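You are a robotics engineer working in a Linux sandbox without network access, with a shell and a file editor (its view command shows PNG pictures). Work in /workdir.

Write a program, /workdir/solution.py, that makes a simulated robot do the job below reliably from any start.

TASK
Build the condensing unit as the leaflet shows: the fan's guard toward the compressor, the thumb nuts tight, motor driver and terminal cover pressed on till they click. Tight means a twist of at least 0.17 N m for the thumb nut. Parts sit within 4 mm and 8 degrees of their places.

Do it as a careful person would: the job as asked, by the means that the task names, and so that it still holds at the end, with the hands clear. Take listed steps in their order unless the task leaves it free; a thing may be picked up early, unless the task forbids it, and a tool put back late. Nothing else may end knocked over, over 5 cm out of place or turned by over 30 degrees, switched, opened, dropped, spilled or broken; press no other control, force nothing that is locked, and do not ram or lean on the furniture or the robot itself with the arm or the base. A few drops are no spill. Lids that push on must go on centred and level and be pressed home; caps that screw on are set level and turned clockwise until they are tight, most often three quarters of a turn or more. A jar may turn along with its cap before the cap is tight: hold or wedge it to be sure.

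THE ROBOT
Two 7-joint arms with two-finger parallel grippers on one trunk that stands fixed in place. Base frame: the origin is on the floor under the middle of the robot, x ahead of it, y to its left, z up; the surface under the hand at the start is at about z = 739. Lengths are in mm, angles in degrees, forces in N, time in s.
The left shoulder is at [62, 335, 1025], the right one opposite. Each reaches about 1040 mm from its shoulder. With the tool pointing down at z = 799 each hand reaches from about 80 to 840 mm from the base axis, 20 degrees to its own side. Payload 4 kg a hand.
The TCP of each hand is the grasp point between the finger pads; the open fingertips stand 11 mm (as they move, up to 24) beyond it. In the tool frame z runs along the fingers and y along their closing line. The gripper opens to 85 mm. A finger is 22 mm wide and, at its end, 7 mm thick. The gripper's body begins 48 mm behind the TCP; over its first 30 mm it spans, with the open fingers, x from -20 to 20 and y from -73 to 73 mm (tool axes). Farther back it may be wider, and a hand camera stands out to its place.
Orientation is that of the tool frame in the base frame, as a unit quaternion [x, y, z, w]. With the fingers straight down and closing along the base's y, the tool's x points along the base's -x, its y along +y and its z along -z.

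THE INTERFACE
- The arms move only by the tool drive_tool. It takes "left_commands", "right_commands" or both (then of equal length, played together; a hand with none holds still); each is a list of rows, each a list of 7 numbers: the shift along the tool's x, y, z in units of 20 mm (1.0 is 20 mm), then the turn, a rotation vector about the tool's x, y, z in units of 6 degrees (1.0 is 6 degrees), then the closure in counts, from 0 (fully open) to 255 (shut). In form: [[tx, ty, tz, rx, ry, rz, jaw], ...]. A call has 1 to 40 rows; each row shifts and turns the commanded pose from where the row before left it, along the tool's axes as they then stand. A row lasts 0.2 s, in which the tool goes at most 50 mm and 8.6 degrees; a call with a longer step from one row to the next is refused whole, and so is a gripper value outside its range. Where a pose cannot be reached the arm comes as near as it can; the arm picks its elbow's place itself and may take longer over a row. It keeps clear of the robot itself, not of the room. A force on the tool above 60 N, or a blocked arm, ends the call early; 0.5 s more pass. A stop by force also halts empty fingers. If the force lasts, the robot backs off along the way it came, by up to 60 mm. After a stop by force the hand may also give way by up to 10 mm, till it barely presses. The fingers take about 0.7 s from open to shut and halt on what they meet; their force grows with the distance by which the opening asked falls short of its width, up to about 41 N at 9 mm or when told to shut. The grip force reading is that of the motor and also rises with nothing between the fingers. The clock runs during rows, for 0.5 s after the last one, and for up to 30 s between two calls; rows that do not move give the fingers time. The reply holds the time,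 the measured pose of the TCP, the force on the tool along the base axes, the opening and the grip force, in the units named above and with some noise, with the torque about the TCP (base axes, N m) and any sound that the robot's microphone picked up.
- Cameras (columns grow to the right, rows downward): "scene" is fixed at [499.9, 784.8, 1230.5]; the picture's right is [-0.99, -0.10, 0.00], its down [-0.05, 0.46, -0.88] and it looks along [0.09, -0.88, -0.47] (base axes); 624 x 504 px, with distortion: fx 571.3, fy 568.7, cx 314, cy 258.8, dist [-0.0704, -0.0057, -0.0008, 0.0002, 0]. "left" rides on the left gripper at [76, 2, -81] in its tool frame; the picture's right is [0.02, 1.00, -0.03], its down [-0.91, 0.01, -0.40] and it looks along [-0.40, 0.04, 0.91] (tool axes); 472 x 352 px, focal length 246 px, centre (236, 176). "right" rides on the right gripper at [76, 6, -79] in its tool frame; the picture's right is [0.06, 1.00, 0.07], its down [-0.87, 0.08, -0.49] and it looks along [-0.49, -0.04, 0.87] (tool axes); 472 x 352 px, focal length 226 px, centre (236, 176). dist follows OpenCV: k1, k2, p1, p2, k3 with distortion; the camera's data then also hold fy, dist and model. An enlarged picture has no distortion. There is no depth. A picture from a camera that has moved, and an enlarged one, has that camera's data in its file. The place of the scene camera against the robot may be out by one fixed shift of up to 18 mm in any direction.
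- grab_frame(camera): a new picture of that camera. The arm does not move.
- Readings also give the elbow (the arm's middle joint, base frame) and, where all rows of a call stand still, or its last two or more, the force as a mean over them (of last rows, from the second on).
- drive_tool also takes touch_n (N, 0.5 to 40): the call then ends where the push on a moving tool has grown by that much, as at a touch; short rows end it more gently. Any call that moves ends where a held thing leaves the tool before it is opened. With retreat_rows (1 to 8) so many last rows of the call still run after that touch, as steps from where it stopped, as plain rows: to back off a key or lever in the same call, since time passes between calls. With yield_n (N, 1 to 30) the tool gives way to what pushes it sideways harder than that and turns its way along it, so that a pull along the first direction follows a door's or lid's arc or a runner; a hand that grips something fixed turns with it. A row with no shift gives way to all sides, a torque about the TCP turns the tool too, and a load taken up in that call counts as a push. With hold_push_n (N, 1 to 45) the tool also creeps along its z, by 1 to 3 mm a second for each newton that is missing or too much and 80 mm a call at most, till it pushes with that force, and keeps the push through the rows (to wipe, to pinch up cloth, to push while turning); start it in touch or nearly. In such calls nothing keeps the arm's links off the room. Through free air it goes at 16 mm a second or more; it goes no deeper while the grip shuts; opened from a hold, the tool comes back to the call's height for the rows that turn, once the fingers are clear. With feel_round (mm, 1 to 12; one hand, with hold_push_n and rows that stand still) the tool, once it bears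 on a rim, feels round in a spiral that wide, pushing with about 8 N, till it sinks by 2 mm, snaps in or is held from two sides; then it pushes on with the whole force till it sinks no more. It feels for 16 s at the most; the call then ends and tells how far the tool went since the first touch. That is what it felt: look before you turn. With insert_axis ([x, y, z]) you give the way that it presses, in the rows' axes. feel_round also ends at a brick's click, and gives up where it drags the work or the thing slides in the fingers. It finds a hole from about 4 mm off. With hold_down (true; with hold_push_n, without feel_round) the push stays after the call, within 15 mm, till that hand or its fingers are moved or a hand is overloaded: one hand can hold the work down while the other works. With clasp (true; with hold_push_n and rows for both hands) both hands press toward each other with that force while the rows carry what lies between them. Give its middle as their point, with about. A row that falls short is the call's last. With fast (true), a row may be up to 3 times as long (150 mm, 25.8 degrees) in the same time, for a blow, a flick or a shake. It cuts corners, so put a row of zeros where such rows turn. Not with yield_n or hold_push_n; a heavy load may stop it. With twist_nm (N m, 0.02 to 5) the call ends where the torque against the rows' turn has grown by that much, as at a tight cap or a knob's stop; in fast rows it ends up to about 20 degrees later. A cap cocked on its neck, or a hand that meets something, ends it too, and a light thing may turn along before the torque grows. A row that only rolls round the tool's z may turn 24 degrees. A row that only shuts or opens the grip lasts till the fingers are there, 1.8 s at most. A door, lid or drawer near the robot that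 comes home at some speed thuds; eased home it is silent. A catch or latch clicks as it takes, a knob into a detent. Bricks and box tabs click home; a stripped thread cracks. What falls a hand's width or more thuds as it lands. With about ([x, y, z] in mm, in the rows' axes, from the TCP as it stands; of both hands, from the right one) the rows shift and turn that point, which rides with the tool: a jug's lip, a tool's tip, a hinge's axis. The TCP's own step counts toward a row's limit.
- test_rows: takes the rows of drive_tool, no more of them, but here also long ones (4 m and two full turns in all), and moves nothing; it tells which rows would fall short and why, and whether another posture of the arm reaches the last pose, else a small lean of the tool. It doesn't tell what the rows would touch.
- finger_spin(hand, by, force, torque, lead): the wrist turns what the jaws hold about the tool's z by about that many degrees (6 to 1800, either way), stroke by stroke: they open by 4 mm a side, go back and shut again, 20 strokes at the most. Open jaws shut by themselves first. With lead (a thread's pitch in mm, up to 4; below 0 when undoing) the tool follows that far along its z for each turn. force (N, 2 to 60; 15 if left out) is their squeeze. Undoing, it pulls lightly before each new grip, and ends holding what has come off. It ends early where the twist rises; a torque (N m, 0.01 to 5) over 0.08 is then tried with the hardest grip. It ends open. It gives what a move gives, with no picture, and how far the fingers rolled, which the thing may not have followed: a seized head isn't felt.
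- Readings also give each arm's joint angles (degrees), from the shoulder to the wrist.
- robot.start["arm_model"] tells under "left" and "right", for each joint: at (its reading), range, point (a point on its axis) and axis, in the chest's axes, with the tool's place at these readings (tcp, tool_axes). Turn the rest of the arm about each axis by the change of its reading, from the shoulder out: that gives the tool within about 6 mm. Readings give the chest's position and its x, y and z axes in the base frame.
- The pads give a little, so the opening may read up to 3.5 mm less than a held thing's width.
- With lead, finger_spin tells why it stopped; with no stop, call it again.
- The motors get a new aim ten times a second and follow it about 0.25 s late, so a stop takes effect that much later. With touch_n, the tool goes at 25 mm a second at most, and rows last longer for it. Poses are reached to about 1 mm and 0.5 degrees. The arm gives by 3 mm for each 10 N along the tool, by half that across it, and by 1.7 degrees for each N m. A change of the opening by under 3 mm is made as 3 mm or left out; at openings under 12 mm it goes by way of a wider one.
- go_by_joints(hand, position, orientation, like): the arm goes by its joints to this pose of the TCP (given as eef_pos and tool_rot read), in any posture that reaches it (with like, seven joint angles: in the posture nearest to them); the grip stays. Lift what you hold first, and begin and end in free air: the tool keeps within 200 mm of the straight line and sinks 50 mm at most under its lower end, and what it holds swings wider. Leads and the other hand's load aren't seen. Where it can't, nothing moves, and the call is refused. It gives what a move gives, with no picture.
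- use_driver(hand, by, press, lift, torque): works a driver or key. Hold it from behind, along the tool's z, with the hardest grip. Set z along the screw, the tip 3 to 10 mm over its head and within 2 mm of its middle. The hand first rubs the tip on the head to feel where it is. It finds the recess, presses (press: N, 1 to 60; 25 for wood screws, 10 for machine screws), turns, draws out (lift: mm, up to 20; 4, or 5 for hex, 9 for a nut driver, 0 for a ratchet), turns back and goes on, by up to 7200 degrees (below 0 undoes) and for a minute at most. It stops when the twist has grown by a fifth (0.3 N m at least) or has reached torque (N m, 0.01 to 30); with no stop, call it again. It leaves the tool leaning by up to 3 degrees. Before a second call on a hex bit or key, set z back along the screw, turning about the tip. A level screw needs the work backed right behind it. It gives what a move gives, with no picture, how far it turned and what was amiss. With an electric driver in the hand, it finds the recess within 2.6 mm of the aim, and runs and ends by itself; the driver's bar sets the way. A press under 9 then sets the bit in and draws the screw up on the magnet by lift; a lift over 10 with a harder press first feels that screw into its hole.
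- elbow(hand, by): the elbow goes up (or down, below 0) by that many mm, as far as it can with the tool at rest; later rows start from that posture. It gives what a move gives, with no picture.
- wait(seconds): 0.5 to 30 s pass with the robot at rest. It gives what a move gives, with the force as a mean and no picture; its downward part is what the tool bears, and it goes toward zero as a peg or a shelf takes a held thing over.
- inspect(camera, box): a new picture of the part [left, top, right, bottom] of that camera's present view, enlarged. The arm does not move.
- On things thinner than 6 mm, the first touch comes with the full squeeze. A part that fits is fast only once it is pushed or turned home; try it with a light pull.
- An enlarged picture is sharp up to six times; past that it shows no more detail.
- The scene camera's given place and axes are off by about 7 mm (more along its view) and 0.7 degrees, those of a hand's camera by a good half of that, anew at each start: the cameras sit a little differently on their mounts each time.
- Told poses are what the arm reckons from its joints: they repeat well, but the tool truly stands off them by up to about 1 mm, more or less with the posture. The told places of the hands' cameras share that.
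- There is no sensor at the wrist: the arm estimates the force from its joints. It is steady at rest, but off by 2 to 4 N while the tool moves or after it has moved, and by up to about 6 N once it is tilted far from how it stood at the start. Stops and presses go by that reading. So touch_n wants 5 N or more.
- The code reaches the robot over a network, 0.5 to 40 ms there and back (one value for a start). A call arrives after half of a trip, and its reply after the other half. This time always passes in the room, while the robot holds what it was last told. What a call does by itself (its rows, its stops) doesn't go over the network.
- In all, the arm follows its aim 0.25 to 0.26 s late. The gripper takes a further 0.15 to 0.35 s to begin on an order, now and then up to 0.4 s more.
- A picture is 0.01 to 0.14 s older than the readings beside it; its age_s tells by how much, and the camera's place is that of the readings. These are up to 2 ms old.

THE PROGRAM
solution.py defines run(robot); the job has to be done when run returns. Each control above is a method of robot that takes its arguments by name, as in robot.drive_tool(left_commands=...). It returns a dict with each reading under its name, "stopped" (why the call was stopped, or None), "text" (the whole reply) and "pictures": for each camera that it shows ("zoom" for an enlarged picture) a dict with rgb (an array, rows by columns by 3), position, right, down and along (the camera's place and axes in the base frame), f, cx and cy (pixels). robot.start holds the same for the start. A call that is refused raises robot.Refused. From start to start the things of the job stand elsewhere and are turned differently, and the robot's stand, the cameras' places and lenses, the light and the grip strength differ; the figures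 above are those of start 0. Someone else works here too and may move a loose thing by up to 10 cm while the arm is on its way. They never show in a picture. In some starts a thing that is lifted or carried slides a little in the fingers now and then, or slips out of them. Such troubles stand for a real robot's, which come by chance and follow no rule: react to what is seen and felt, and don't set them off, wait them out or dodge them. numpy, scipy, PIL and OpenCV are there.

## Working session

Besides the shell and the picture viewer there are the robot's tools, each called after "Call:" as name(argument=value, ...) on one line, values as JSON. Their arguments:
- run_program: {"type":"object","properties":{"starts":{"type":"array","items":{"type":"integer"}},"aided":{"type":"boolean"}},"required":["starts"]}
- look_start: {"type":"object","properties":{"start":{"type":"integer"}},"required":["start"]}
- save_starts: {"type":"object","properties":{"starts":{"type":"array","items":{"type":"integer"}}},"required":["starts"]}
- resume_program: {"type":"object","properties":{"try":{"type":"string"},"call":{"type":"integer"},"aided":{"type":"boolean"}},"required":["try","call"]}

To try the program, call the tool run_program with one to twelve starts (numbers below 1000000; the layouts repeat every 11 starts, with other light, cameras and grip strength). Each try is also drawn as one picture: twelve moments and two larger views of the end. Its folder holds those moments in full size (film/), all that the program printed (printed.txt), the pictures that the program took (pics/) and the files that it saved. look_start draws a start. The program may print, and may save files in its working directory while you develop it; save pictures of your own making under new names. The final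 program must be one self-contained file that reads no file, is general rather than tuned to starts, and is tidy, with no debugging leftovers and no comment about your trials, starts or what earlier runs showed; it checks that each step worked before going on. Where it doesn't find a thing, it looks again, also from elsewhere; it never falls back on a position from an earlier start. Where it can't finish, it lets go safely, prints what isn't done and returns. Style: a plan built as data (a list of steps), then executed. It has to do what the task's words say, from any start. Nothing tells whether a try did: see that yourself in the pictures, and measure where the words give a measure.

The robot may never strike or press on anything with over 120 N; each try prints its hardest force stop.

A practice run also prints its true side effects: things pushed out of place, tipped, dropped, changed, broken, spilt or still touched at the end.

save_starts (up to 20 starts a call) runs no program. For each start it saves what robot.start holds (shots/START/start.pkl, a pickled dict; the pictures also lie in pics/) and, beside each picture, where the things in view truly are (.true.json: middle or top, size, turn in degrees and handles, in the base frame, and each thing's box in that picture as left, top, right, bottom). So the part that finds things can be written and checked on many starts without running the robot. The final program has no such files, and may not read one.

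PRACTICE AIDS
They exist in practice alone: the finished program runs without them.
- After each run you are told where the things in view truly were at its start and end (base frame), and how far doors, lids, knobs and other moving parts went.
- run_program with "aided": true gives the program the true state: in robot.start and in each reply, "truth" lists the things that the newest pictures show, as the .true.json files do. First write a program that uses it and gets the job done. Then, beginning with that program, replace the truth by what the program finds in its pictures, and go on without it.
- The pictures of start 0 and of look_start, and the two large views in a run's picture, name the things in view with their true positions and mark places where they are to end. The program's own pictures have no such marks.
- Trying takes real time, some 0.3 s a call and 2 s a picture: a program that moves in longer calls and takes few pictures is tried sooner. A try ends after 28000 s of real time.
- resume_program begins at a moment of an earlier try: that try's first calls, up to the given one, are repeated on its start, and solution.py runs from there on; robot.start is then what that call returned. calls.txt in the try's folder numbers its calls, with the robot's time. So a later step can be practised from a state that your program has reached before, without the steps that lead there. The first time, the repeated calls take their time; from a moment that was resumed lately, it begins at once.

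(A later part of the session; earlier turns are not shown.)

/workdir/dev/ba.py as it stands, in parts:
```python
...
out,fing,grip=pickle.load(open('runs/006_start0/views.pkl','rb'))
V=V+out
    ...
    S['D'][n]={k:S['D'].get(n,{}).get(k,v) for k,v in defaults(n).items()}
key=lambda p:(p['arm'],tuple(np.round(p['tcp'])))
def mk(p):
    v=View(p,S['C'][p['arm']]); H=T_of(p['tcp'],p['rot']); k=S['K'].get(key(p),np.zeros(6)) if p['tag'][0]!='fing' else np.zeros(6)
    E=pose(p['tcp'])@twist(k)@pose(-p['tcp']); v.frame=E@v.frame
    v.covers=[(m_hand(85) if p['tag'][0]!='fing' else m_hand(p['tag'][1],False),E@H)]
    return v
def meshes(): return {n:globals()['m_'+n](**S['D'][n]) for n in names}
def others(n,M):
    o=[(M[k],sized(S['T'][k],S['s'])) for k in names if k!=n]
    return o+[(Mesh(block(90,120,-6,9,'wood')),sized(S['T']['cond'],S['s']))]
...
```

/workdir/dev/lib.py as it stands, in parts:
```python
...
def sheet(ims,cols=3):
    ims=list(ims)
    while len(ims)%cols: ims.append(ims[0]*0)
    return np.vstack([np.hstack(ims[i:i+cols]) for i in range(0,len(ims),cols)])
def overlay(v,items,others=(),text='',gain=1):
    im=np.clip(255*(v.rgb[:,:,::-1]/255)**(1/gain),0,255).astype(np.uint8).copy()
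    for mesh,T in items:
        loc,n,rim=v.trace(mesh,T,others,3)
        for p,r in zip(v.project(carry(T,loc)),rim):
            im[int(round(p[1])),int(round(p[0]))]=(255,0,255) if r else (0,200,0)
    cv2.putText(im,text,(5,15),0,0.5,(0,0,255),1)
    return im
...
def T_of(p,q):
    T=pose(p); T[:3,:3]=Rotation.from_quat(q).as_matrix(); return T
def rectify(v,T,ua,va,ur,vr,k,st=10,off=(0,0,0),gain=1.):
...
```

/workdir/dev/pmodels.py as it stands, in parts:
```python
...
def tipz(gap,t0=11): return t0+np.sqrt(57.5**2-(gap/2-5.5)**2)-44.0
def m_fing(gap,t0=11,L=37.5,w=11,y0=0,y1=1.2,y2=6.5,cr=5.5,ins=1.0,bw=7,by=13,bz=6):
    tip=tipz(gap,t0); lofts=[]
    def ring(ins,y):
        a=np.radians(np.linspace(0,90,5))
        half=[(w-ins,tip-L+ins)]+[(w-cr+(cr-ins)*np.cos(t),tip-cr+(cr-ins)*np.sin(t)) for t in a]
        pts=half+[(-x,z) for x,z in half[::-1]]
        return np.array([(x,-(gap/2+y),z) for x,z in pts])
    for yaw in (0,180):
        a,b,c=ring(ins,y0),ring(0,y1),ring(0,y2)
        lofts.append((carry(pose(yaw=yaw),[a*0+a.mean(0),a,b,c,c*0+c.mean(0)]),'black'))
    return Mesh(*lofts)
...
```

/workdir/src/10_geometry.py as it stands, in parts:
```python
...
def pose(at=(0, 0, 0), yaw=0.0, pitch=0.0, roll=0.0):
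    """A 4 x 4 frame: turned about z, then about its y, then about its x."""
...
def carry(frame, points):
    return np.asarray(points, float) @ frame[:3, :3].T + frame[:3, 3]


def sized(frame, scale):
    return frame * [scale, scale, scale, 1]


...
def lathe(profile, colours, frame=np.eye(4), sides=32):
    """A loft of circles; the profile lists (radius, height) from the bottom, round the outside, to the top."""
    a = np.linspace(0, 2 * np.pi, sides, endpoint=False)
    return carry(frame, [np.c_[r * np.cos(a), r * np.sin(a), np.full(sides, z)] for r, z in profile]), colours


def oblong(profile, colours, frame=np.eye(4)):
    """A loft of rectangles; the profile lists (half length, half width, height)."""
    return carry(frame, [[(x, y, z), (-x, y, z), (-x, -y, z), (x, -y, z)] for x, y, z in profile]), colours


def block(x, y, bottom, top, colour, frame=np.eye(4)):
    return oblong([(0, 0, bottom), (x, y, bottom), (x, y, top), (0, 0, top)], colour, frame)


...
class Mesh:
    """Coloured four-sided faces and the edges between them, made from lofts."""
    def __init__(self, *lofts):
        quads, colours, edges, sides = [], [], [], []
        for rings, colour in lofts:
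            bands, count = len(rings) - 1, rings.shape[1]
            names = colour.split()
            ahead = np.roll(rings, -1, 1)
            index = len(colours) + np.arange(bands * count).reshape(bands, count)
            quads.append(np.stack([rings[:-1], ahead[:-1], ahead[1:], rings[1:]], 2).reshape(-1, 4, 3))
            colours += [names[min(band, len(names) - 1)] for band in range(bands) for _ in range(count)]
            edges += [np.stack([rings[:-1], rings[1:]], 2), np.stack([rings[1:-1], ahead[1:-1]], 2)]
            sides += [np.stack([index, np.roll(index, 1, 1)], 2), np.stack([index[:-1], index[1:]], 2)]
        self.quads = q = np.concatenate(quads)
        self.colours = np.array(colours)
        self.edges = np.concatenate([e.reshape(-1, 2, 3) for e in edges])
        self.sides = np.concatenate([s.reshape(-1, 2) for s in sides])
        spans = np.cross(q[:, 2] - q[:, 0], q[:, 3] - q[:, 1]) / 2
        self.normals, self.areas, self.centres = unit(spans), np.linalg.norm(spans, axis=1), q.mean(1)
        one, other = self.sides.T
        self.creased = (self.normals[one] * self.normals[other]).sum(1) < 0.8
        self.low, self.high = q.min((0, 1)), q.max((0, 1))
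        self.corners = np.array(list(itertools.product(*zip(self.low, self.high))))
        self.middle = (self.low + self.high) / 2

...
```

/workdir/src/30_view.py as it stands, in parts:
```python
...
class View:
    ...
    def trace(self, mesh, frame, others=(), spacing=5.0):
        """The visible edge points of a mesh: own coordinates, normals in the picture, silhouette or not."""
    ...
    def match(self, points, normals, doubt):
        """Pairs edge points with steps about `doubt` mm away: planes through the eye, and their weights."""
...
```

View /workdir/view/a.png

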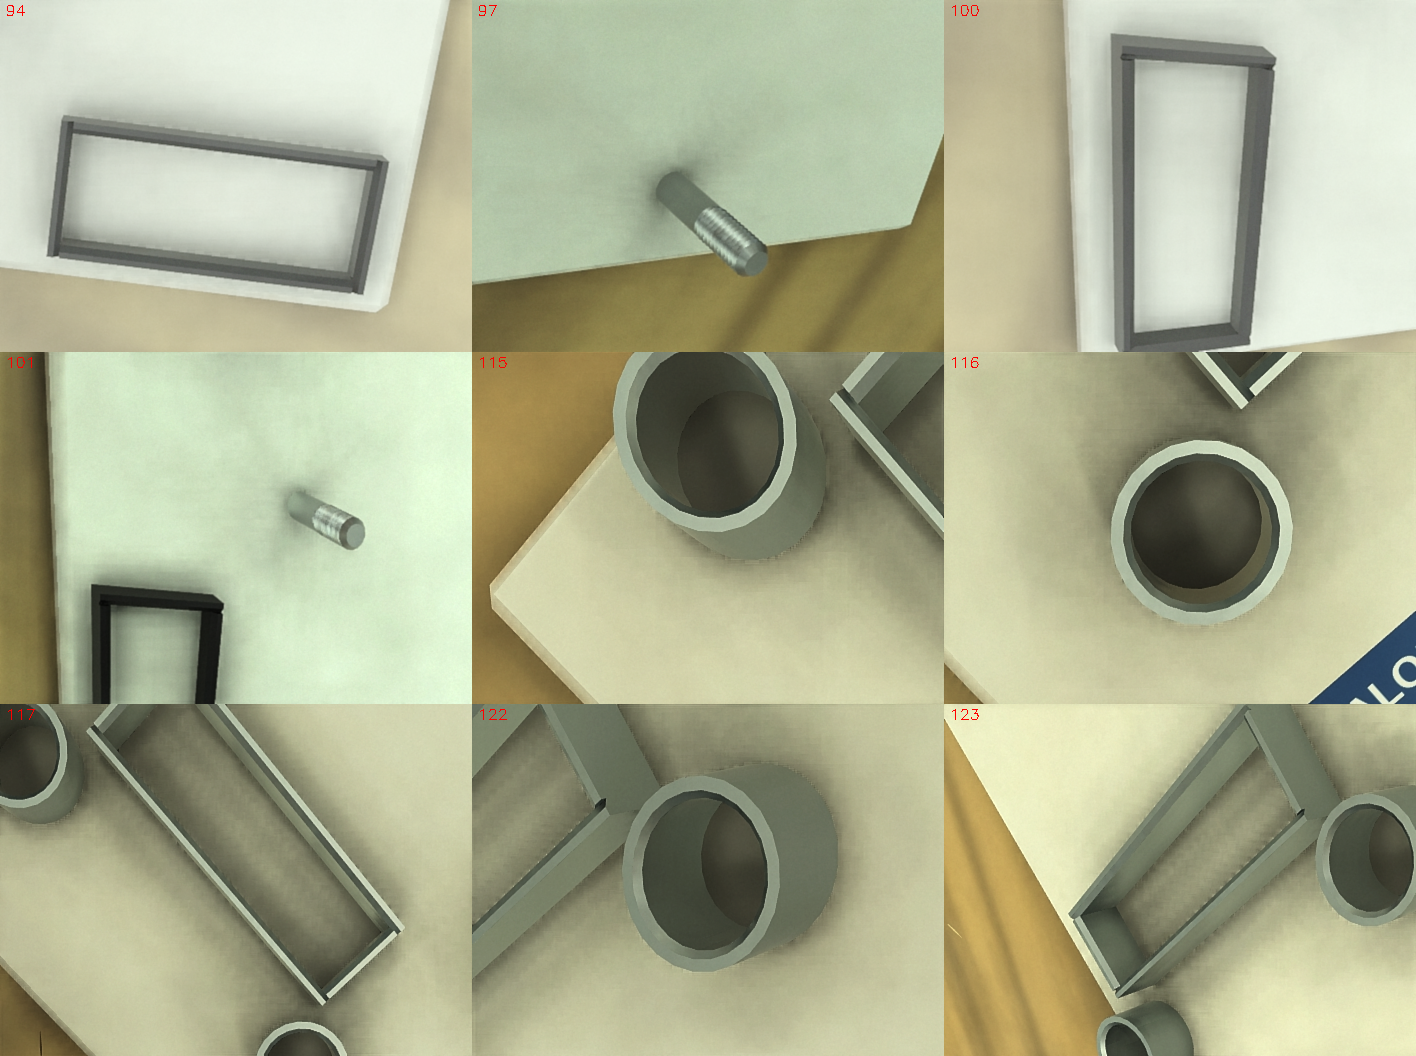

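```bash
cd /workdir; cat >> dev/pmodels.py <<'E'
def cup(x,y,ri,t,m,c1,c2,z0,z1):
    return lathe([(ri+t,z0),(ri+t,z1-c1),(ri+m,z1),(ri,z1-c2),(ri,z0),(ri-.5,z0)],'grey',pose((x,y,0)))
def wall(x,y,a,b,t,m,c1,c2,z0,z1,col):
    return oblong([(a+t+.5,b+t+.5,z0),(a+t,b+t,z0),(a+t,b+t,z1-c1),(a+m,b+m,z1),(a,b,z1-c2),(a,b,z0),(a-.5,b-.5,z0)],col,pose((x,y,0)))
def m_pan(top=10,e=2,cx=78,cy=17,rs=62,sr=3.5,sh=43,sc=1.3,sz=2,hx=-109,hy=20,hd=60,hri=11.7,t=3,m=1.2,c1=1,c2=2,hh=30.5,rx=-23,ry=-68,rri=20.8,rh=30.5,fx=-76,fy=20,fa=13.3,fb=46.8,wt=3,wm=1.2,w1=1,w2=2,fh=28,dx=114,dy=-78,da=35.5,db=13.5,dh=18,lx=-100.8,ly=-86.7,la=40,lb=8,W=100,L=160):
    return Mesh(oblong([(0,0,0),(L-e,W-e,0),(L,W,e),(L,W,top-e),(L-e,W-e,top),(0,0,top)],'white'),
      *[lathe([(sr,top),(sr,sh-sz),(sr-sc,sh),(0,sh)],'steel',pose((cx,cy,0),a)@pose((rs,0,0)),16) for a in (0,120,240)],
      cup(hx,hy+hd,hri,t,m,c1,c2,top,hh),cup(hx,hy-hd,hri,t,m,c1,c2,top,hh),cup(rx,ry,rri,t,m,c1,c2,top,rh),
      wall(fx,fy,fa,fb,wt,wm,w1,w2,top,fh,'grey'),wall(dx,dy,da,db,wt,wm,w1,w2,top,dh,'black'),
      oblong([(la,lb,top-1),(la,lb,top+0.1),(0,0,top+0.1)],'blue',pose((lx,ly,0))))
E
sed -i "s/^FIX=.*/FIX={'pan':['e','top','sc','sz','rs'],'comp':['rs','tc'],'cond':['d','h'],'rec':['h'],'fan':['a','b','h'],'cover':['c'],'driver':['c','a','b'],'nut':['c'],'fing':['ins']}/" dev/ba.py
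cat > dev/reset.py <<'E'
import pickle,sys
S=pickle.load(open('dev/ba.pkl','rb'))
for a in sys.argv[1:]:
    if '.' in a: n,k=a.split('.'); S['D'][n].pop(k)
    else: S['D'].pop(a)
pickle.dump(S,open('dev/ba.pkl','wb'))
E
python3 dev/reset.py pan comp.tc cover driver nut fing; sed -i 's/def m_fing(gap,t0=11,/def m_fing(gap,t0=12,/; s/y1=1.2,y2=6.5,cr=5.5/y1=2,y2=6.7,cr=5/' dev/pmodels.py
python3 dev/ba.py  1 1 .7 .7 .5 .5 .3 .3 .2 .2 | tail -14
cat > dev/t.py <<'E'
exec(open('/workdir/dev/ba.py').read().rsplit('if __name__',1)[0])
M=meshes()
def ov(i):
    n=V[i]['tag'][0].rstrip('ABC'); return overlay(mk(V[i]),[(M[n],sized(S['T'][n],S['s']))],others(n,M),text=str(i),gain=1.3)
first=lambda n,k:[i for i,p in enumerate(V) if p['tag'][0]==n and i>60][k]
ims=[ov(i) for i in [94,123,97,first('driver',3),first('driver',0),first('nut',1),first('cover',1),first('mount',1),first('comp',4),first('dis',4),first('rec',1)]]
p=fing[0]; ims.append(overlay(mk(p),[(m_fing(p['tag'][1],**S['D']['fing']),T_of(p['tcp'],p['rot']))],gain=1.8))
cv2.imwrite('view/a.png',sheet(ims))
E
python3 dev/t.py
```

```text
0.2 {'comp': 0.1, 'driver': 0.28, 'mount': 0.02, 'nut': 0.11, 'cover': 0.03, 'pan': 0.17, 'fan': 0.02, 'rec': 0.05, 'liq': 0.04, 'cond': 0.08, 'dis': 0.04, 'fing': 0.18} [array([-0.08,  0.16,  0.14,  0.02,  0.02,  0.03]), array([-0.37, -0.06, -0.14, -0.03, -0.01, -0.01])]
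s 0.940712784059901 {'left': array([-0.63, -0.77,  2.82,  0.08, -0.03, -0.46]), 'right': array([ 3.03, -4.39, -2.84,  0.7 ,  0.13,  0.24])} K rms [0.31 0.22 0.23 0.04 0.03 0.03]
comp [ 702.39 -374.62  739.6  -117.52] rs=62.00 re=11.77 rh=4.41 ft=2.98 w0=19.17 w1=10.17 r=27.86 rc=28.43 z1=67.50 z2=72.22 rd=24.95 z3=81.34 z4=83.00 tx=11.00 ty=-5.98 tr=9.06 th=91.42 tc=1.00 px=-15.98 py=8.02 p1=101.33 ph=113.26 pr0=4.87 pr=7.66 pri=4.51 pc=1.19 ax=20.03 ay=34.62 ar=11.35 a0=23.19 a1=65.23 br=4.96 b0=81.02 b1=87.54
mount [ 552.88 -299.83  739.6     0.03] r=13.93 h=15.87 ri=4.47 w=12.45 a=4.91
fan [ 699.32  114.83  739.6  -119.75] a=12.48 b=45.92 h=91.85
rec [751.79 194.89 745.22   0.53] r=19.90 z1=88.96 r2=15.95 z2=99.93 z3=106.07 p1=117.95 h=130.00 pr0=4.92 pr=7.58 pri=4.47 pc=1.26
cond [689.74 255.24 745.21  88.14] d=60.00 r=11.03 z1=115.99 h=130.00 pr=7.59 pri=4.51 pc=1.25 a=8.88 b0=24.48 b1=113.59
liq [636.07 194.86 745.24 178.14] d=91.48 za=34.00 zb=33.87 rad=16.51 r=3.94 m=-0.04 l=20.00 c=6.87 R=10.82
dis [691.77 315.52 745.24 178.13] d=179.35 za=33.87 zb=33.72 rad=16.31 r=3.95 m=-0.03 l=28.03 c=6.95 R=8.87
driver [ 707.64 -522.    739.6   -24.95] a=35.00 b=13.00 h=32.60 c=1.50 fa=33.18 fb=11.95 H=49.08
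nut [ 555.15 -380.27  739.6    -0.66] r=11.40 h=15.90 ri=4.01 rt=9.60 c=1.00 b=4.96
cover [ 497.75 -303.65  739.6     1.49] r=12.65 h=18.09 c=1.20
pan [ 741.72 -101.04  739.6   -79.56] top=10.00 e=2.00 cx=78.07 cy=17.89 rs=62.00 sr=3.93 sh=42.49 sc=1.30 sz=2.00 hx=-109.38 hy=20.12 hd=60.19 hri=11.76 t=2.98 m=1.02 c1=1.54 c2=5.06 hh=30.66 rx=-22.20 ry=-68.18 rri=21.04 rh=30.71 fx=-76.16 fy=19.91 fa=13.65 fb=47.33 wt=2.23 wm=1.25 w1=-0.75 w2=2.12 fh=27.17 dx=114.02 dy=-78.16 da=35.92 db=13.64 dh=16.67 lx=-100.50 ly=-86.28 la=39.98 lb=8.01 W=100.32 L=160.52
fing  t0=11.54 L=37.54 w=11.01 y0=0.11 y1=0.81 y2=6.71 cr=4.94 ins=0.03 bw=7.00 by=13.00 bz=6.00
```

View /workdir/view/a.png

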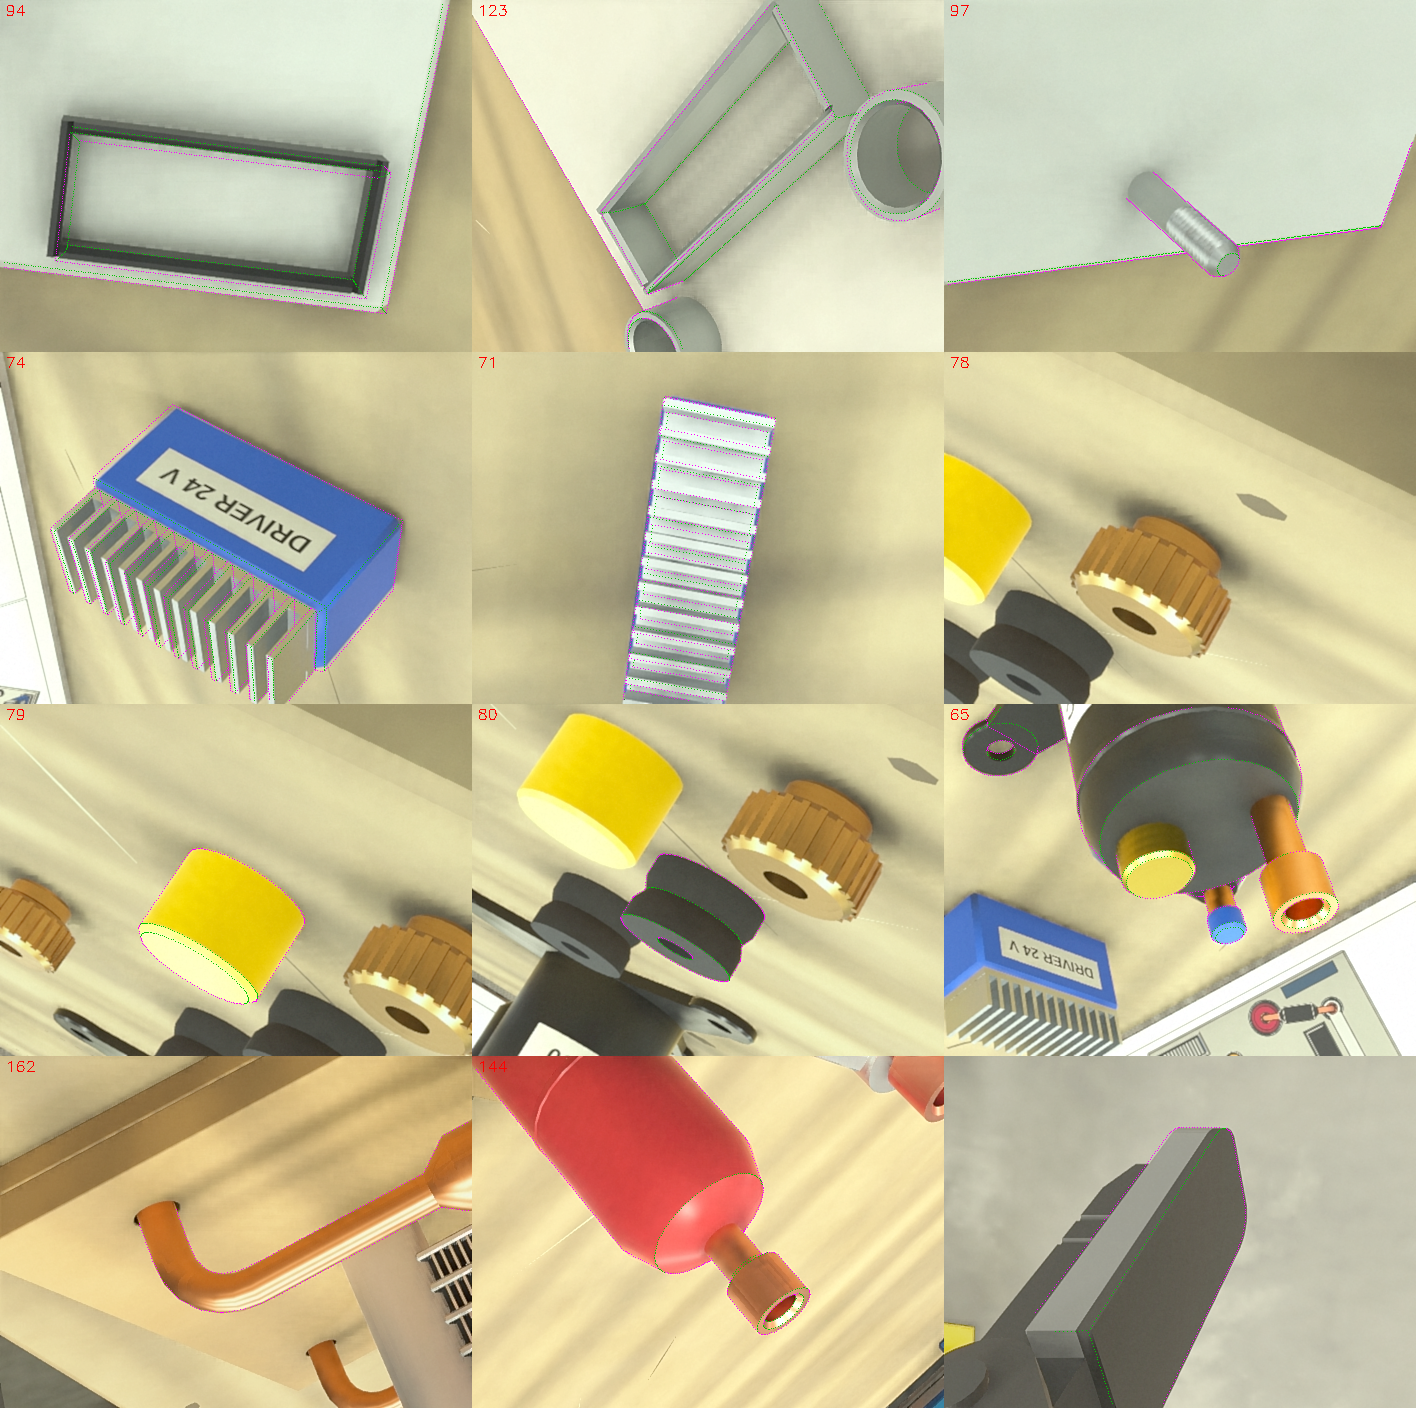

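```bash
cd /workdir; cat >> dev/pmodels.py <<'E'
def m_fing(gap,t0=11.5,L=37.5,w=11,y0=0,y1=2,y2=6.7,cr=5,ins=1.0,it=0.5,ib=0.5):
    tip=tipz(gap,t0); lofts=[]
    def ring(k,y):
        a=np.radians(np.linspace(0,90,5))
        half=[(w-ins*k,tip-L+ib*k)]+[(w-cr+(cr-ins*k)*np.cos(t),tip-cr+(cr-it*k)*np.sin(t)) for t in a]
        pts=half+[(-x,z) for x,z in half[::-1]]
        return np.array([(x,-(gap/2+y),z) for x,z in pts])
    for yaw in (0,180):
        a,b,c=ring(1,y0),ring(0,y1),ring(0,y2)
        lofts.append((carry(pose(yaw=yaw),[a*0+a.mean(0),a,b,c,c*0+c.mean(0)]),'black'))
    return Mesh(*lofts)
def bevelled(x,y,h,c,col):
    def ring(x,y,k,z): return [(sx*a,sy*b,z) for sx,sy in ((1,1),(-1,1),(-1,-1),(1,-1)) for a,b in ((x,y-k),(x-k,y))[::sx*sy]]
    return np.array([ring(0,0,0,0),ring(x-c,y-c,0,0),ring(x,y,c,c),ring(x,y,c,h-c),ring(x-c,y-c,0,h),ring(0,0,0,h)],float),col
def m_driver(a=35,b=13,h=34,c=2,fa=33,fb=12,H=50,t=.7,hb=37,la=24,lb=7,lz=18):
    return Mesh(bevelled(a,b,h,c,'blue'),block(fa,fb,h,hb,'steel'),block(la,b+.1,lz-lb,lz+lb,'white'),
      *[block(t,fb,hb,H,'steel',pose((x,0,0))) for x in np.linspace(-fa+t,fa-t,12)])
def m_pan(top=10,e=2,sr=4,sh=43,sc=1.3,sz=2,hri=11.7,t=3,m=1.2,c1=1,c2=2,hh=30.5,rri=20.8,fa=13.3,fb=46.8,fh=28,da=35.5,db=13.5,dh=18,lx=-100,ly=-86,la=40,lb=8):
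    return Mesh(bevelled(160,100,top,e,'white'),
      *[lathe([(sr,top),(sr,sh-sz),(sr-sc,sh),(0,sh)],'steel',pose((78,18,0),a)@pose((62,0,0)),16) for a in (0,120,240)],
      cup(-109,80,hri,t,m,c1,c2,top,hh),cup(-109,-40,hri,t,m,c1,c2,top,hh),cup(-22,-68,rri,t,m,c1,c2,top,hh),
      wall(-76,20,fa,fb,t,m,c1,c2,top,fh,'grey'),wall(114,-78,da,db,t,m,c1,c2,top,dh,'black'),
      oblong([(la,lb,top-1),(la,lb,top+0.1),(0,0,top+0.1)],'blue',pose((lx,ly,0))))
E
sed -i "s/^FIX=.*/FIX={'pan':['e'],'comp':['rs','tc'],'cond':['d','h'],'rec':['h'],'cover':['c'],'driver':['c'],'nut':['c']}/; s/^V=V+out/V=V+out\nfor p in out:\n    if p['tag'][0]=='nut': p['tag']=('nut2',)\nm_nut2=m_nut; T['nut2']=pose((481,-259,Z))/; s/^key=lambda/S['T'].setdefault('nut2',T['nut2']); S['T']['nut2'][2,3]=S['T']['nut'][2,3]\nkey=lambda/" dev/ba.py
python3 dev/reset.py pan driver fing; python3 -c "
import pickle
S=pickle.load(open('dev/ba.pkl','rb'));S['K']={};pickle.dump(S,open('dev/ba.pkl','wb'))"
python3 dev/ba.py 2 2 1.5 1.5 1 1 .7 .7 .5 .5 | tail -1 >/dev/null;  python3 dev/reset.py pan driver fing nut2;  python3 dev/ba.py .5 .5 .3 .3 .3 .2 .2 .2 | tail -15; python3 dev/t.py; python3 -c "
import cv2,numpy as np
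a=cv2.imread('view/a.png');cv2.imwrite('view/a.png',np.vstack([a[:352],np.hstack([a[352:704,:472],a[352:704,944:],a[-352:,944:]])]))"
```

```text
0.2 {'comp': 0.09, 'driver': 0.18, 'mount': 0.02, 'nut': 0.04, 'cover': 0.03, 'pan': 0.16, 'fan': 0.03, 'rec': 0.05, 'liq': 0.04, 'cond': 0.08, 'dis': 0.04, 'nut2': 0.04, 'fing': 0.17} [array([-0.03,  0.15,  0.25,  0.02,  0.03,  0.04]), array([-0.29, -0.11, -0.26, -0.03, -0.05, -0.01])]
s 0.9413532470248447 {'left': array([-0.7 , -0.8 ,  2.82,  0.07, -0.01, -0.49]), 'right': array([ 2.92, -4.34, -3.13,  0.67,  0.13,  0.24])} K rms [0.23 0.16 0.25 0.03 0.02 0.02]
comp [ 702.32 -374.88  739.7  -117.51] rs=62.00 re=11.71 rh=4.49 ft=3.39 w0=19.08 w1=10.10 r=27.86 rc=28.42 z1=67.70 z2=72.30 rd=24.95 z3=81.54 z4=83.00 tx=10.98 ty=-5.99 tr=9.06 th=91.62 tc=1.00 px=-16.00 py=8.00 p1=101.52 ph=113.45 pr0=4.87 pr=7.66 pri=4.51 pc=1.19 ax=20.02 ay=34.59 ar=11.34 a0=23.49 a1=65.43 br=4.96 b0=81.25 b1=87.77
mount [ 552.85 -299.81  739.7    -0.08] r=13.93 h=15.87 ri=4.47 w=12.45 a=4.91
fan [ 699.38  114.84  739.7  -119.73] a=12.47 b=45.91 h=91.71
rec [751.84 194.94 745.16   0.58] r=19.89 z1=88.99 r2=15.95 z2=99.95 z3=106.11 p1=117.95 h=130.00 pr0=4.92 pr=7.58 pri=4.47 pc=1.26
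cond [689.76 255.27 745.13  88.17] d=60.00 r=11.02 z1=115.99 h=130.00 pr=7.59 pri=4.51 pc=1.25 a=8.90 b0=24.59 b1=113.57
liq [636.1  194.85 745.35 178.17] d=91.43 za=33.90 zb=33.78 rad=16.50 r=3.93 m=-0.03 l=19.99 c=6.86 R=10.81
dis [691.75 315.55 745.35 178.16] d=179.22 za=33.71 zb=33.59 rad=16.28 r=3.95 m=-0.04 l=28.01 c=6.95 R=8.87
nut [ 555.15 -380.32  739.7    -1.23] r=10.35 h=15.90 ri=4.01 rt=10.50 c=1.00 b=3.59
cover [ 497.67 -303.65  739.7     2.24] r=12.65 h=18.09 c=1.20
driver [ 707.17 -522.05  739.7   -24.92] a=34.88 b=13.06 h=33.88 c=2.00 fa=32.97 fb=12.03 H=50.01 t=0.67 hb=36.82 la=25.09 lb=6.66 lz=20.58
pan [ 741.91 -100.8   739.7   -79.53] top=10.44 e=2.00 sr=3.93 sh=42.10 sc=1.12 sz=1.52 hri=11.50 t=3.23 m=1.27 c1=0.30 c2=3.88 hh=31.01 rri=20.78 fa=12.66 fb=46.73 fh=28.39 da=35.32 db=13.57 dh=17.62 lx=-99.99 ly=-86.08 la=40.12 lb=7.95
nut2 [ 481.33 -258.95  739.7     1.89] r=11.46 h=15.89 ri=4.06 rt=10.49 c=0.98 b=5.25
fing  t0=10.94 L=37.04 w=11.03 y0=0.09 y1=1.49 y2=6.68 cr=4.61 ins=0.06 it=-0.35 ib=-0.06Traceback (most recent call last):
  File "/workdir/dev/t.py", line 6, in <module>
    ims=[ov(i) for i in [94,123,97,first('driver',3),first('driver',0),first('nut',1),first('cover',1),first('mount',1),first('comp',4),first('dis',4),first('rec',1)]]
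                                                                       ~~~~~^^^^^^^^^
  File "/workdir/dev/t.py", line 5, in <lambda>
    first=lambda n,k:[i for i,p in enumerate(V) if p['tag'][0]==n and i>60][k]
                     ~~~~~~~~~~~~~~~~~~~~~~~~~~~~~~~~~~~~~~~~~~~~~~~~~~~~~~^^^
IndexError: list index out of range
```

View /workdir/view/a.png

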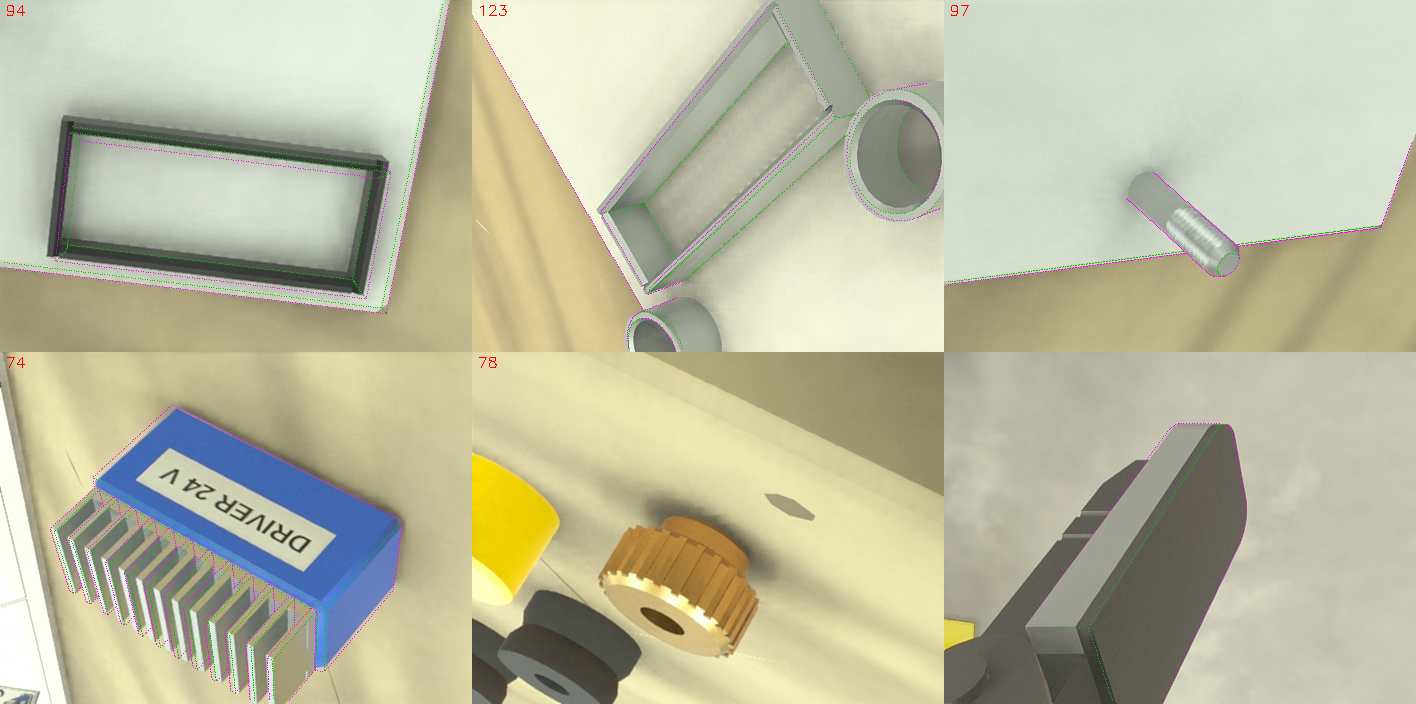

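```bash
cd /workdir; sed -i 's/        self.creased = (self.normals\[one\] \* self.normals\[other\]).sum(1) < 0.8/        bent = (self.normals[one] * self.normals[other]).sum(1) < 0.8\n        self.creased = bent | (self.colours[one] != self.colours[other])/' src/10_geometry.py
cat >> dev/pmodels.py <<'E'
def m_fing(gap,t0=11,L=37.5,w=11,y0=0.1,y1=2.07,y2=6.7,cr=5,ta=0):
    tip=tipz(gap,t0); lofts=[]
    def ring(y):
        a=np.radians(np.linspace(0,90,5))
        half=[(w,tip-L)]+[(w-cr+cr*np.cos(t),tip-cr+cr*np.sin(t)) for t in a]
        pts=half+[(-x,z) for x,z in half[::-1]]
        return np.array([(x,-(gap/2+y+np.radians(ta)*(z-tip+19)),z) for x,z in pts])
    for yaw in (0,180):
        a,b,c=ring(y0),ring(y1),ring(y2)
        lofts.append((carry(pose(yaw=yaw),[a*0+a.mean(0),a,b,c,c*0+c.mean(0)]),'black black grey'))
    return Mesh(*lofts)
E
sed -i "s/first('nut',1)/first('nut2',1)/" dev/t.py
python3 dev/reset.py fing;  python3 dev/ba.py .5 .5 .3 .3 .3 .2 .2 .2 | tail -15 | grep -E "^(0.2|s |fing|pan)"; python3 dev/t.py; python3 -c "
import cv2,numpy as np
a=cv2.imread('view/a.png');cv2.imwrite('view/a.png',np.vstack([a[:352],np.hstack([a[352:704,:472],a[352:704,944:],a[-352:,944:]])]))"
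cat > dev/t2.py <<'E'
exec(open('/workdir/dev/ba.py').read().rsplit('if __name__',1)[0])
for p in fing:
    if p['tag'][2]==0 or p['tag'][1]<5: continue
    v=mk(p); g=p['tag'][1]; F=T_of(p['tcp'],p['rot']); D=dict(S['D']['fing']); ks=['t0','ta']; dy=0; dx=0
    for doubt in [1,.7,.5,.3,.2,.1]:
        m=m_fing(g,**D); G=F@pose((dx,dy,0)); loc,nr,rim=v.trace(m,G,[],3); e,sh=v.traced
        k=loc[:,1]*p['tag'][2]>0; loc,nr,e,sh=loc[k],nr[k],e[k],sh[k]
        P=carry(G,loc); N,tr=v.match(P,nr,doubt); r=((P-v.eye)*N).sum(1); w=np.sqrt(tr)/(1+(r/doubt*2)**2)
        J=[N@F[:3,0],N@F[:3,1]]
        for k in ks:
            de=(m_fing(g,**{**D,k:D[k]+.01}).edges-m.edges)/.01; dl=de[e,0]+(de[e,1]-de[e,0])*sh[:,None]; J.append(((dl@F[:3,:3].T)*N).sum(1))
        x=np.linalg.lstsq(np.array(J).T*w[:,None],-r*w,rcond=None)[0]; dx+=x[0]; dy+=x[1]; D['t0']+=x[2]; D['ta']+=x[3]
    if p['arm']=='left' or g>80: print(p['arm'],p['tag'][1:],np.array([dx,dy,D['t0'],D['ta'],np.median(abs(r))]))
E
python3 dev/t2.py
```

```text
0.2 {'comp': 0.09, 'driver': 0.17, 'mount': 0.02, 'nut': 0.04, 'cover': 0.03, 'pan': 0.13, 'fan': 0.03, 'rec': 0.05, 'liq': 0.04, 'cond': 0.08, 'dis': 0.04, 'nut2': 0.04, 'fing': 0.16} [array([-0.05,  0.13,  0.24, -0.  , -0.01,  0.04]), array([-0.28, -0.11, -0.24, -0.03, -0.1 , -0.  ])]
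s 0.9414303204223488 {'left': array([-0.74, -0.75,  2.83,  0.09, -0.01, -0.49]), 'right': array([ 2.91, -4.38, -3.14,  0.67,  0.14,  0.23])} K rms [0.22 0.14 0.23 0.02 0.02 0.02]
pan [ 741.91 -100.76  739.62  -79.51] top=10.54 e=2.00 sr=3.93 sh=42.22 sc=1.13 sz=1.50 hri=11.54 t=3.22 m=1.23 c1=0.06 c2=6.19 hh=31.11 rri=20.82 fa=12.46 fb=46.89 fh=28.83 da=35.45 db=13.65 dh=17.89 lx=-99.87 ly=-86.08 la=40.17 lb=7.95
fing  t0=11.33 L=37.47 w=10.97 y0=0.09 y1=1.66 y2=6.72 cr=4.90 ta=0.02
left (85.2, -1) [-0.1   0.14 11.63  0.01  0.01]
left (85.2, 1) [-0.08  0.08 11.69 -0.03  0.01]
left (65.2, -1) [ 0.02  0.25 11.57  0.02  0.01]
left (65.2, 1) [-0.03  0.1  11.73 -0.03  0.01]
left (45.2, -1) [ 0.02  0.23 11.53  0.02  0.01]
left (45.2, 1) [-0.1   0.2  11.73 -0.01  0.01]
left (25.2, -1) [-0.05  0.21 11.6   0.01  0.01]
left (25.2, 1) [-0.17  0.2  11.76 -0.01  0.01]
left (11.2, -1) [-0.08  0.21 11.62 -0.    0.01]
left (11.2, 1) [-0.34  0.18 12.13  0.02  0.01]
left (12.0, -1) [-0.06  0.18 11.52  0.01  0.01]
left (12.0, 1) [-0.3   0.03 11.97  0.01  0.01]
left (24.8, -1) [-0.01  0.18 11.48  0.01  0.01]
left (24.8, 1) [-0.18  0.23 11.66 -0.01  0.01]
left (44.8, -1) [ 0.04  0.1  11.42  0.02  0.01]
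left (44.8, 1) [-0.09  0.14 11.63 -0.01  0.01]
left (64.8, -1) [ 0.02  0.12 11.55  0.02  0.01]
left (64.8, 1) [-0.03  0.24 11.7  -0.02  0.01]
left (84.8, -1) [ 0.03  0.12 11.5   0.02  0.01]
left (84.8, 1) [ 0.03  0.12 11.58 -0.03  0.01]
right (85.2, -1) [-0.38 -0.11 10.98  0.01  0.01]
right (85.2, 1) [-0.32 -0.2  10.92  0.04  0.01]
right (84.8, -1) [-0.42 -0.25 10.98 -0.04  0.01]
right (84.8, 1) [-0.39 -0.1  11.05 -0.01  0.01]
```

View /workdir/view/a.png

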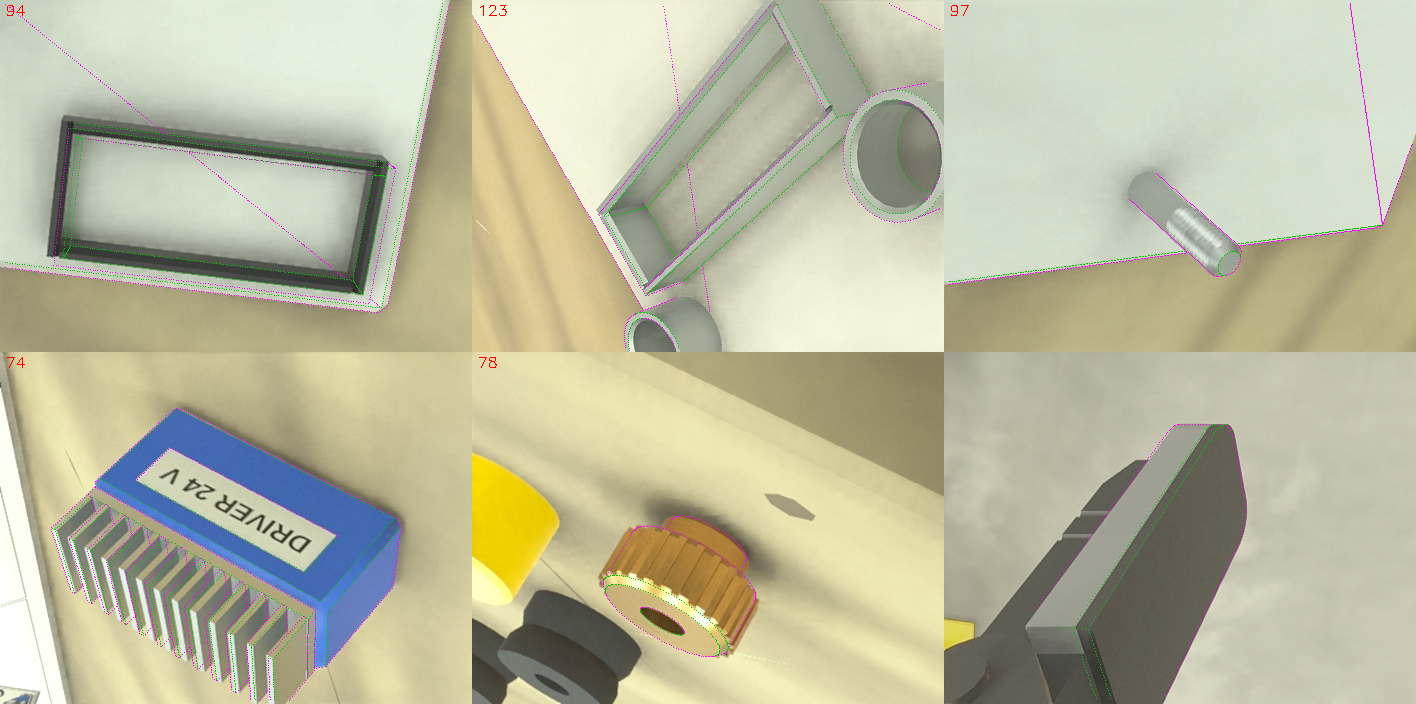

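```bash
cd /workdir; sed -i 's/return np.array(\[ring(0,0,0,0),ring(x-c,y-c,0,0),ring(x,y,c,c),ring(x,y,c,h-c),ring(x-c,y-c,0,h),ring(0,0,0,h)\],float),col/return np.array([ring(0,0,0,0),ring(x-c,y-c,.05,0),ring(x,y,c,c),ring(x,y,c,h-c),ring(x-c,y-c,.05,h),ring(0,0,0,h)],float),col/' dev/pmodels.py
cat > dev/t3.py <<'E'
exec(open('/workdir/dev/ba.py').read().rsplit('if __name__',1)[0])
S['K']={}
F=sized(S['T']['pan'],S['s'])
rows=[]
for i in [94,100,106,112,28,32,36,40]:
    v=mk(V[i]); print(i,carry(inv(F),v.eye))
    rows.append(rectify(v,F,0,1,(65,170),(-50,-108),4.5,10,(0,0,10),gain=2)[:260,:472])
cv2.imwrite('view/a.png',sheet(rows))
E
python3 dev/t3.py
```

```text
94 [ 85.48 -16.42 265.67]
100 [  18.8  -145.82  207.76]
106 [-57.68 -45.62 220.42]
112 [184.59 -99.49 218.38]
28 [  2.97  16.54 330.49]
32 [ -47.62 -222.09  236.11]
36 [-244.44  -35.26  216.7 ]
40 [ 215.49 -123.04  213.28]
```

View /workdir/view/a.png

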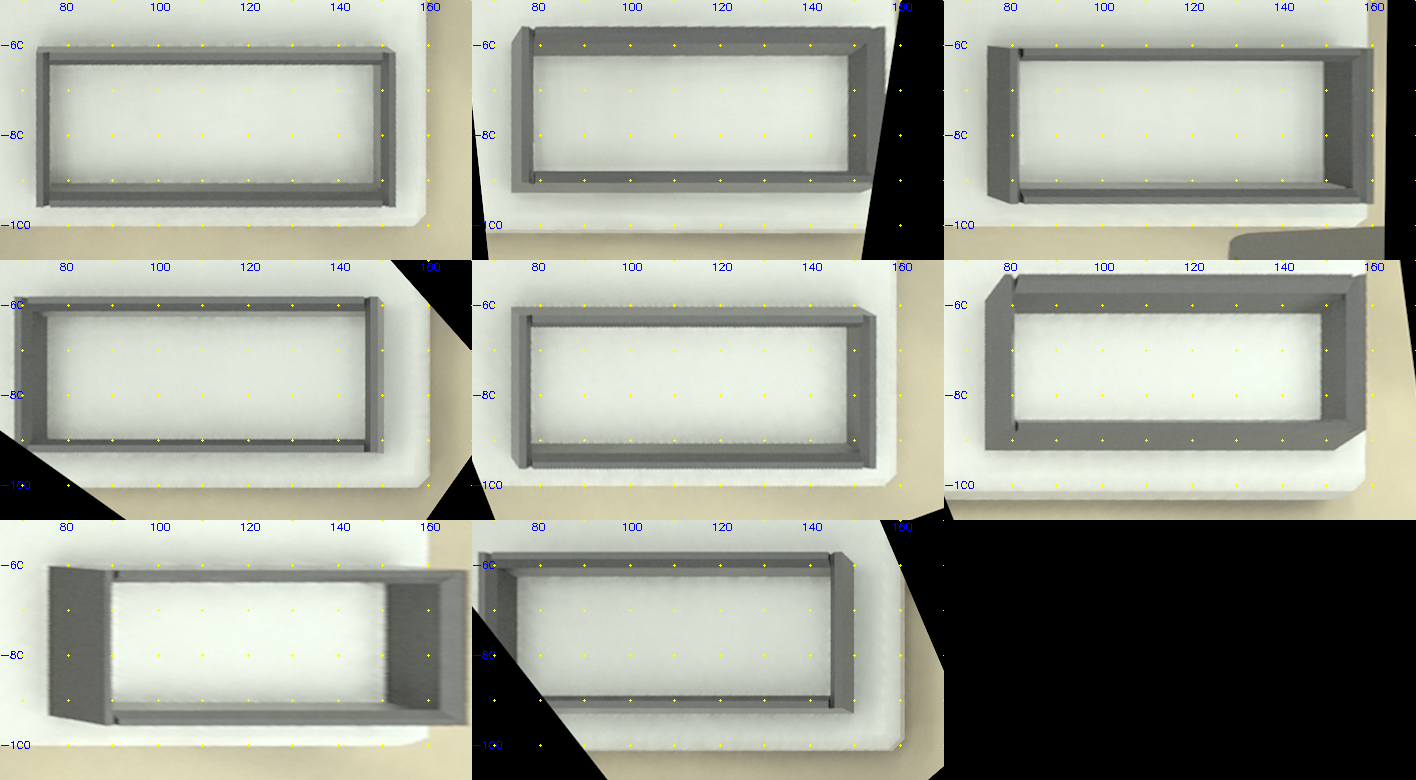

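```bash
cd /workdir; cat >> dev/pmodels.py <<'E'
def m_pan(top=12,e=2,cx=78,cy=18,sr=4,sh=43,sc=1.2,sz=1.6,hx=-109,hy=20,hri=11.7,t=3,m=1.5,c1=1,c2=3,hh=31,rx=-22,ry=-68,rri=20.8,rh=31,fx=-76,fy=20,fa=13.3,fb=46.8,wt=3,wm=1.5,w1=1,w2=3,fh=29,dx=112,dy=-76,da=35.5,db=13.5,dh=19,lx=-100,ly=-86,la=40,lb=8):
    return Mesh(bevelled(160,100,top,e,'white'),
      *[lathe([(sr,top),(sr,sh-sz),(sr-sc,sh),(0,sh)],'steel',pose((cx,cy,0),a)@pose((62,0,0)),16) for a in (0,120,240)],
      cup(hx,hy+60,hri,t,m,c1,c2,top,hh),cup(hx,hy-60,hri,t,m,c1,c2,top,hh),cup(rx,ry,rri,t,m,c1,c2,top,rh),
      wall(fx,fy,fa,fb,wt,wm,w1,w2,top,fh,'grey'),wall(dx,dy,da,db,wt,wm,w1,w2,top,dh,'black'),
      oblong([(la,lb,top-1),(la,lb,top+0.1),(0,0,top+0.1)],'blue',pose((lx,ly,0))))
E
sed -i "s/^FIX={'pan':\['e'\]/FIX={'pan':['c2','w2','sc','sz']/" dev/ba.py
python3 dev/reset.py pan fing; python3 -c "
import pickle
S=pickle.load(open('dev/ba.pkl','rb'));S['K']={};pickle.dump(S,open('dev/ba.pkl','wb'))"
python3 dev/ba.py 1.5 1.5 1 1 .7 .7 .5 .5 .5 .5 .3 .3 .3 .2 .2 .2 | tail -15 | grep -E "^(0.2|s |fing|pan|comp|fan)"; python3 dev/t.py; python3 -c "
import cv2,numpy as np
a=cv2.imread('view/a.png');cv2.imwrite('view/a.png',a[:352])"
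```

```text
0.2 {'comp': 0.09, 'driver': 0.17, 'mount': 0.02, 'nut': 0.04, 'cover': 0.03, 'pan': 0.07, 'fan': 0.03, 'rec': 0.05, 'liq': 0.04, 'cond': 0.08, 'dis': 0.04, 'nut2': 0.04, 'fing': 0.15} [array([-0.08,  0.12,  0.19,  0.  , -0.01,  0.04]), array([-0.31, -0.1 , -0.19, -0.03, -0.1 ,  0.01])]
s 0.9413819858197406 {'left': array([-0.73, -0.74,  2.82,  0.09, -0.01, -0.47]), 'right': array([ 3.  , -4.45, -3.02,  0.66,  0.12,  0.25])} K rms [0.17 0.15 0.2  0.02 0.02 0.01]
comp [ 702.36 -374.89  739.54 -117.54] rs=62.00 re=11.70 rh=4.49 ft=3.41 w0=19.08 w1=10.10 r=27.86 rc=28.42 z1=67.69 z2=72.32 rd=24.95 z3=81.54 z4=83.00 tx=10.99 ty=-5.99 tr=9.06 th=91.62 tc=1.00 px=-16.00 py=8.01 p1=101.52 ph=113.45 pr0=4.87 pr=7.66 pri=4.52 pc=1.19 ax=20.03 ay=34.59 ar=11.34 a0=23.50 a1=65.43 br=4.96 b0=81.25 b1=87.77
fan [ 699.4   114.81  739.54 -119.73] a=12.48 b=45.92 h=91.78
pan [ 741.74 -100.64  739.54  -79.55] top=11.28 e=2.65 cx=78.10 cy=18.01 sr=3.93 sh=42.36 sc=1.20 sz=1.60 hx=-108.94 hy=19.99 hri=12.68 t=2.07 m=0.04 c1=8.15 c2=3.00 hh=31.36 rx=-21.90 ry=-68.00 rri=22.01 rh=31.21 fx=-74.92 fy=20.01 fa=13.29 fb=46.79 wt=3.07 wm=1.49 w1=0.25 w2=3.00 fh=29.42 dx=112.11 dy=-76.01 da=35.49 db=13.50 dh=19.27 lx=-99.92 ly=-86.02 la=39.93 lb=7.91
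fing  t0=11.40 L=37.49 w=10.97 y0=0.11 y1=1.67 y2=6.73 cr=4.84 ta=0.02
```

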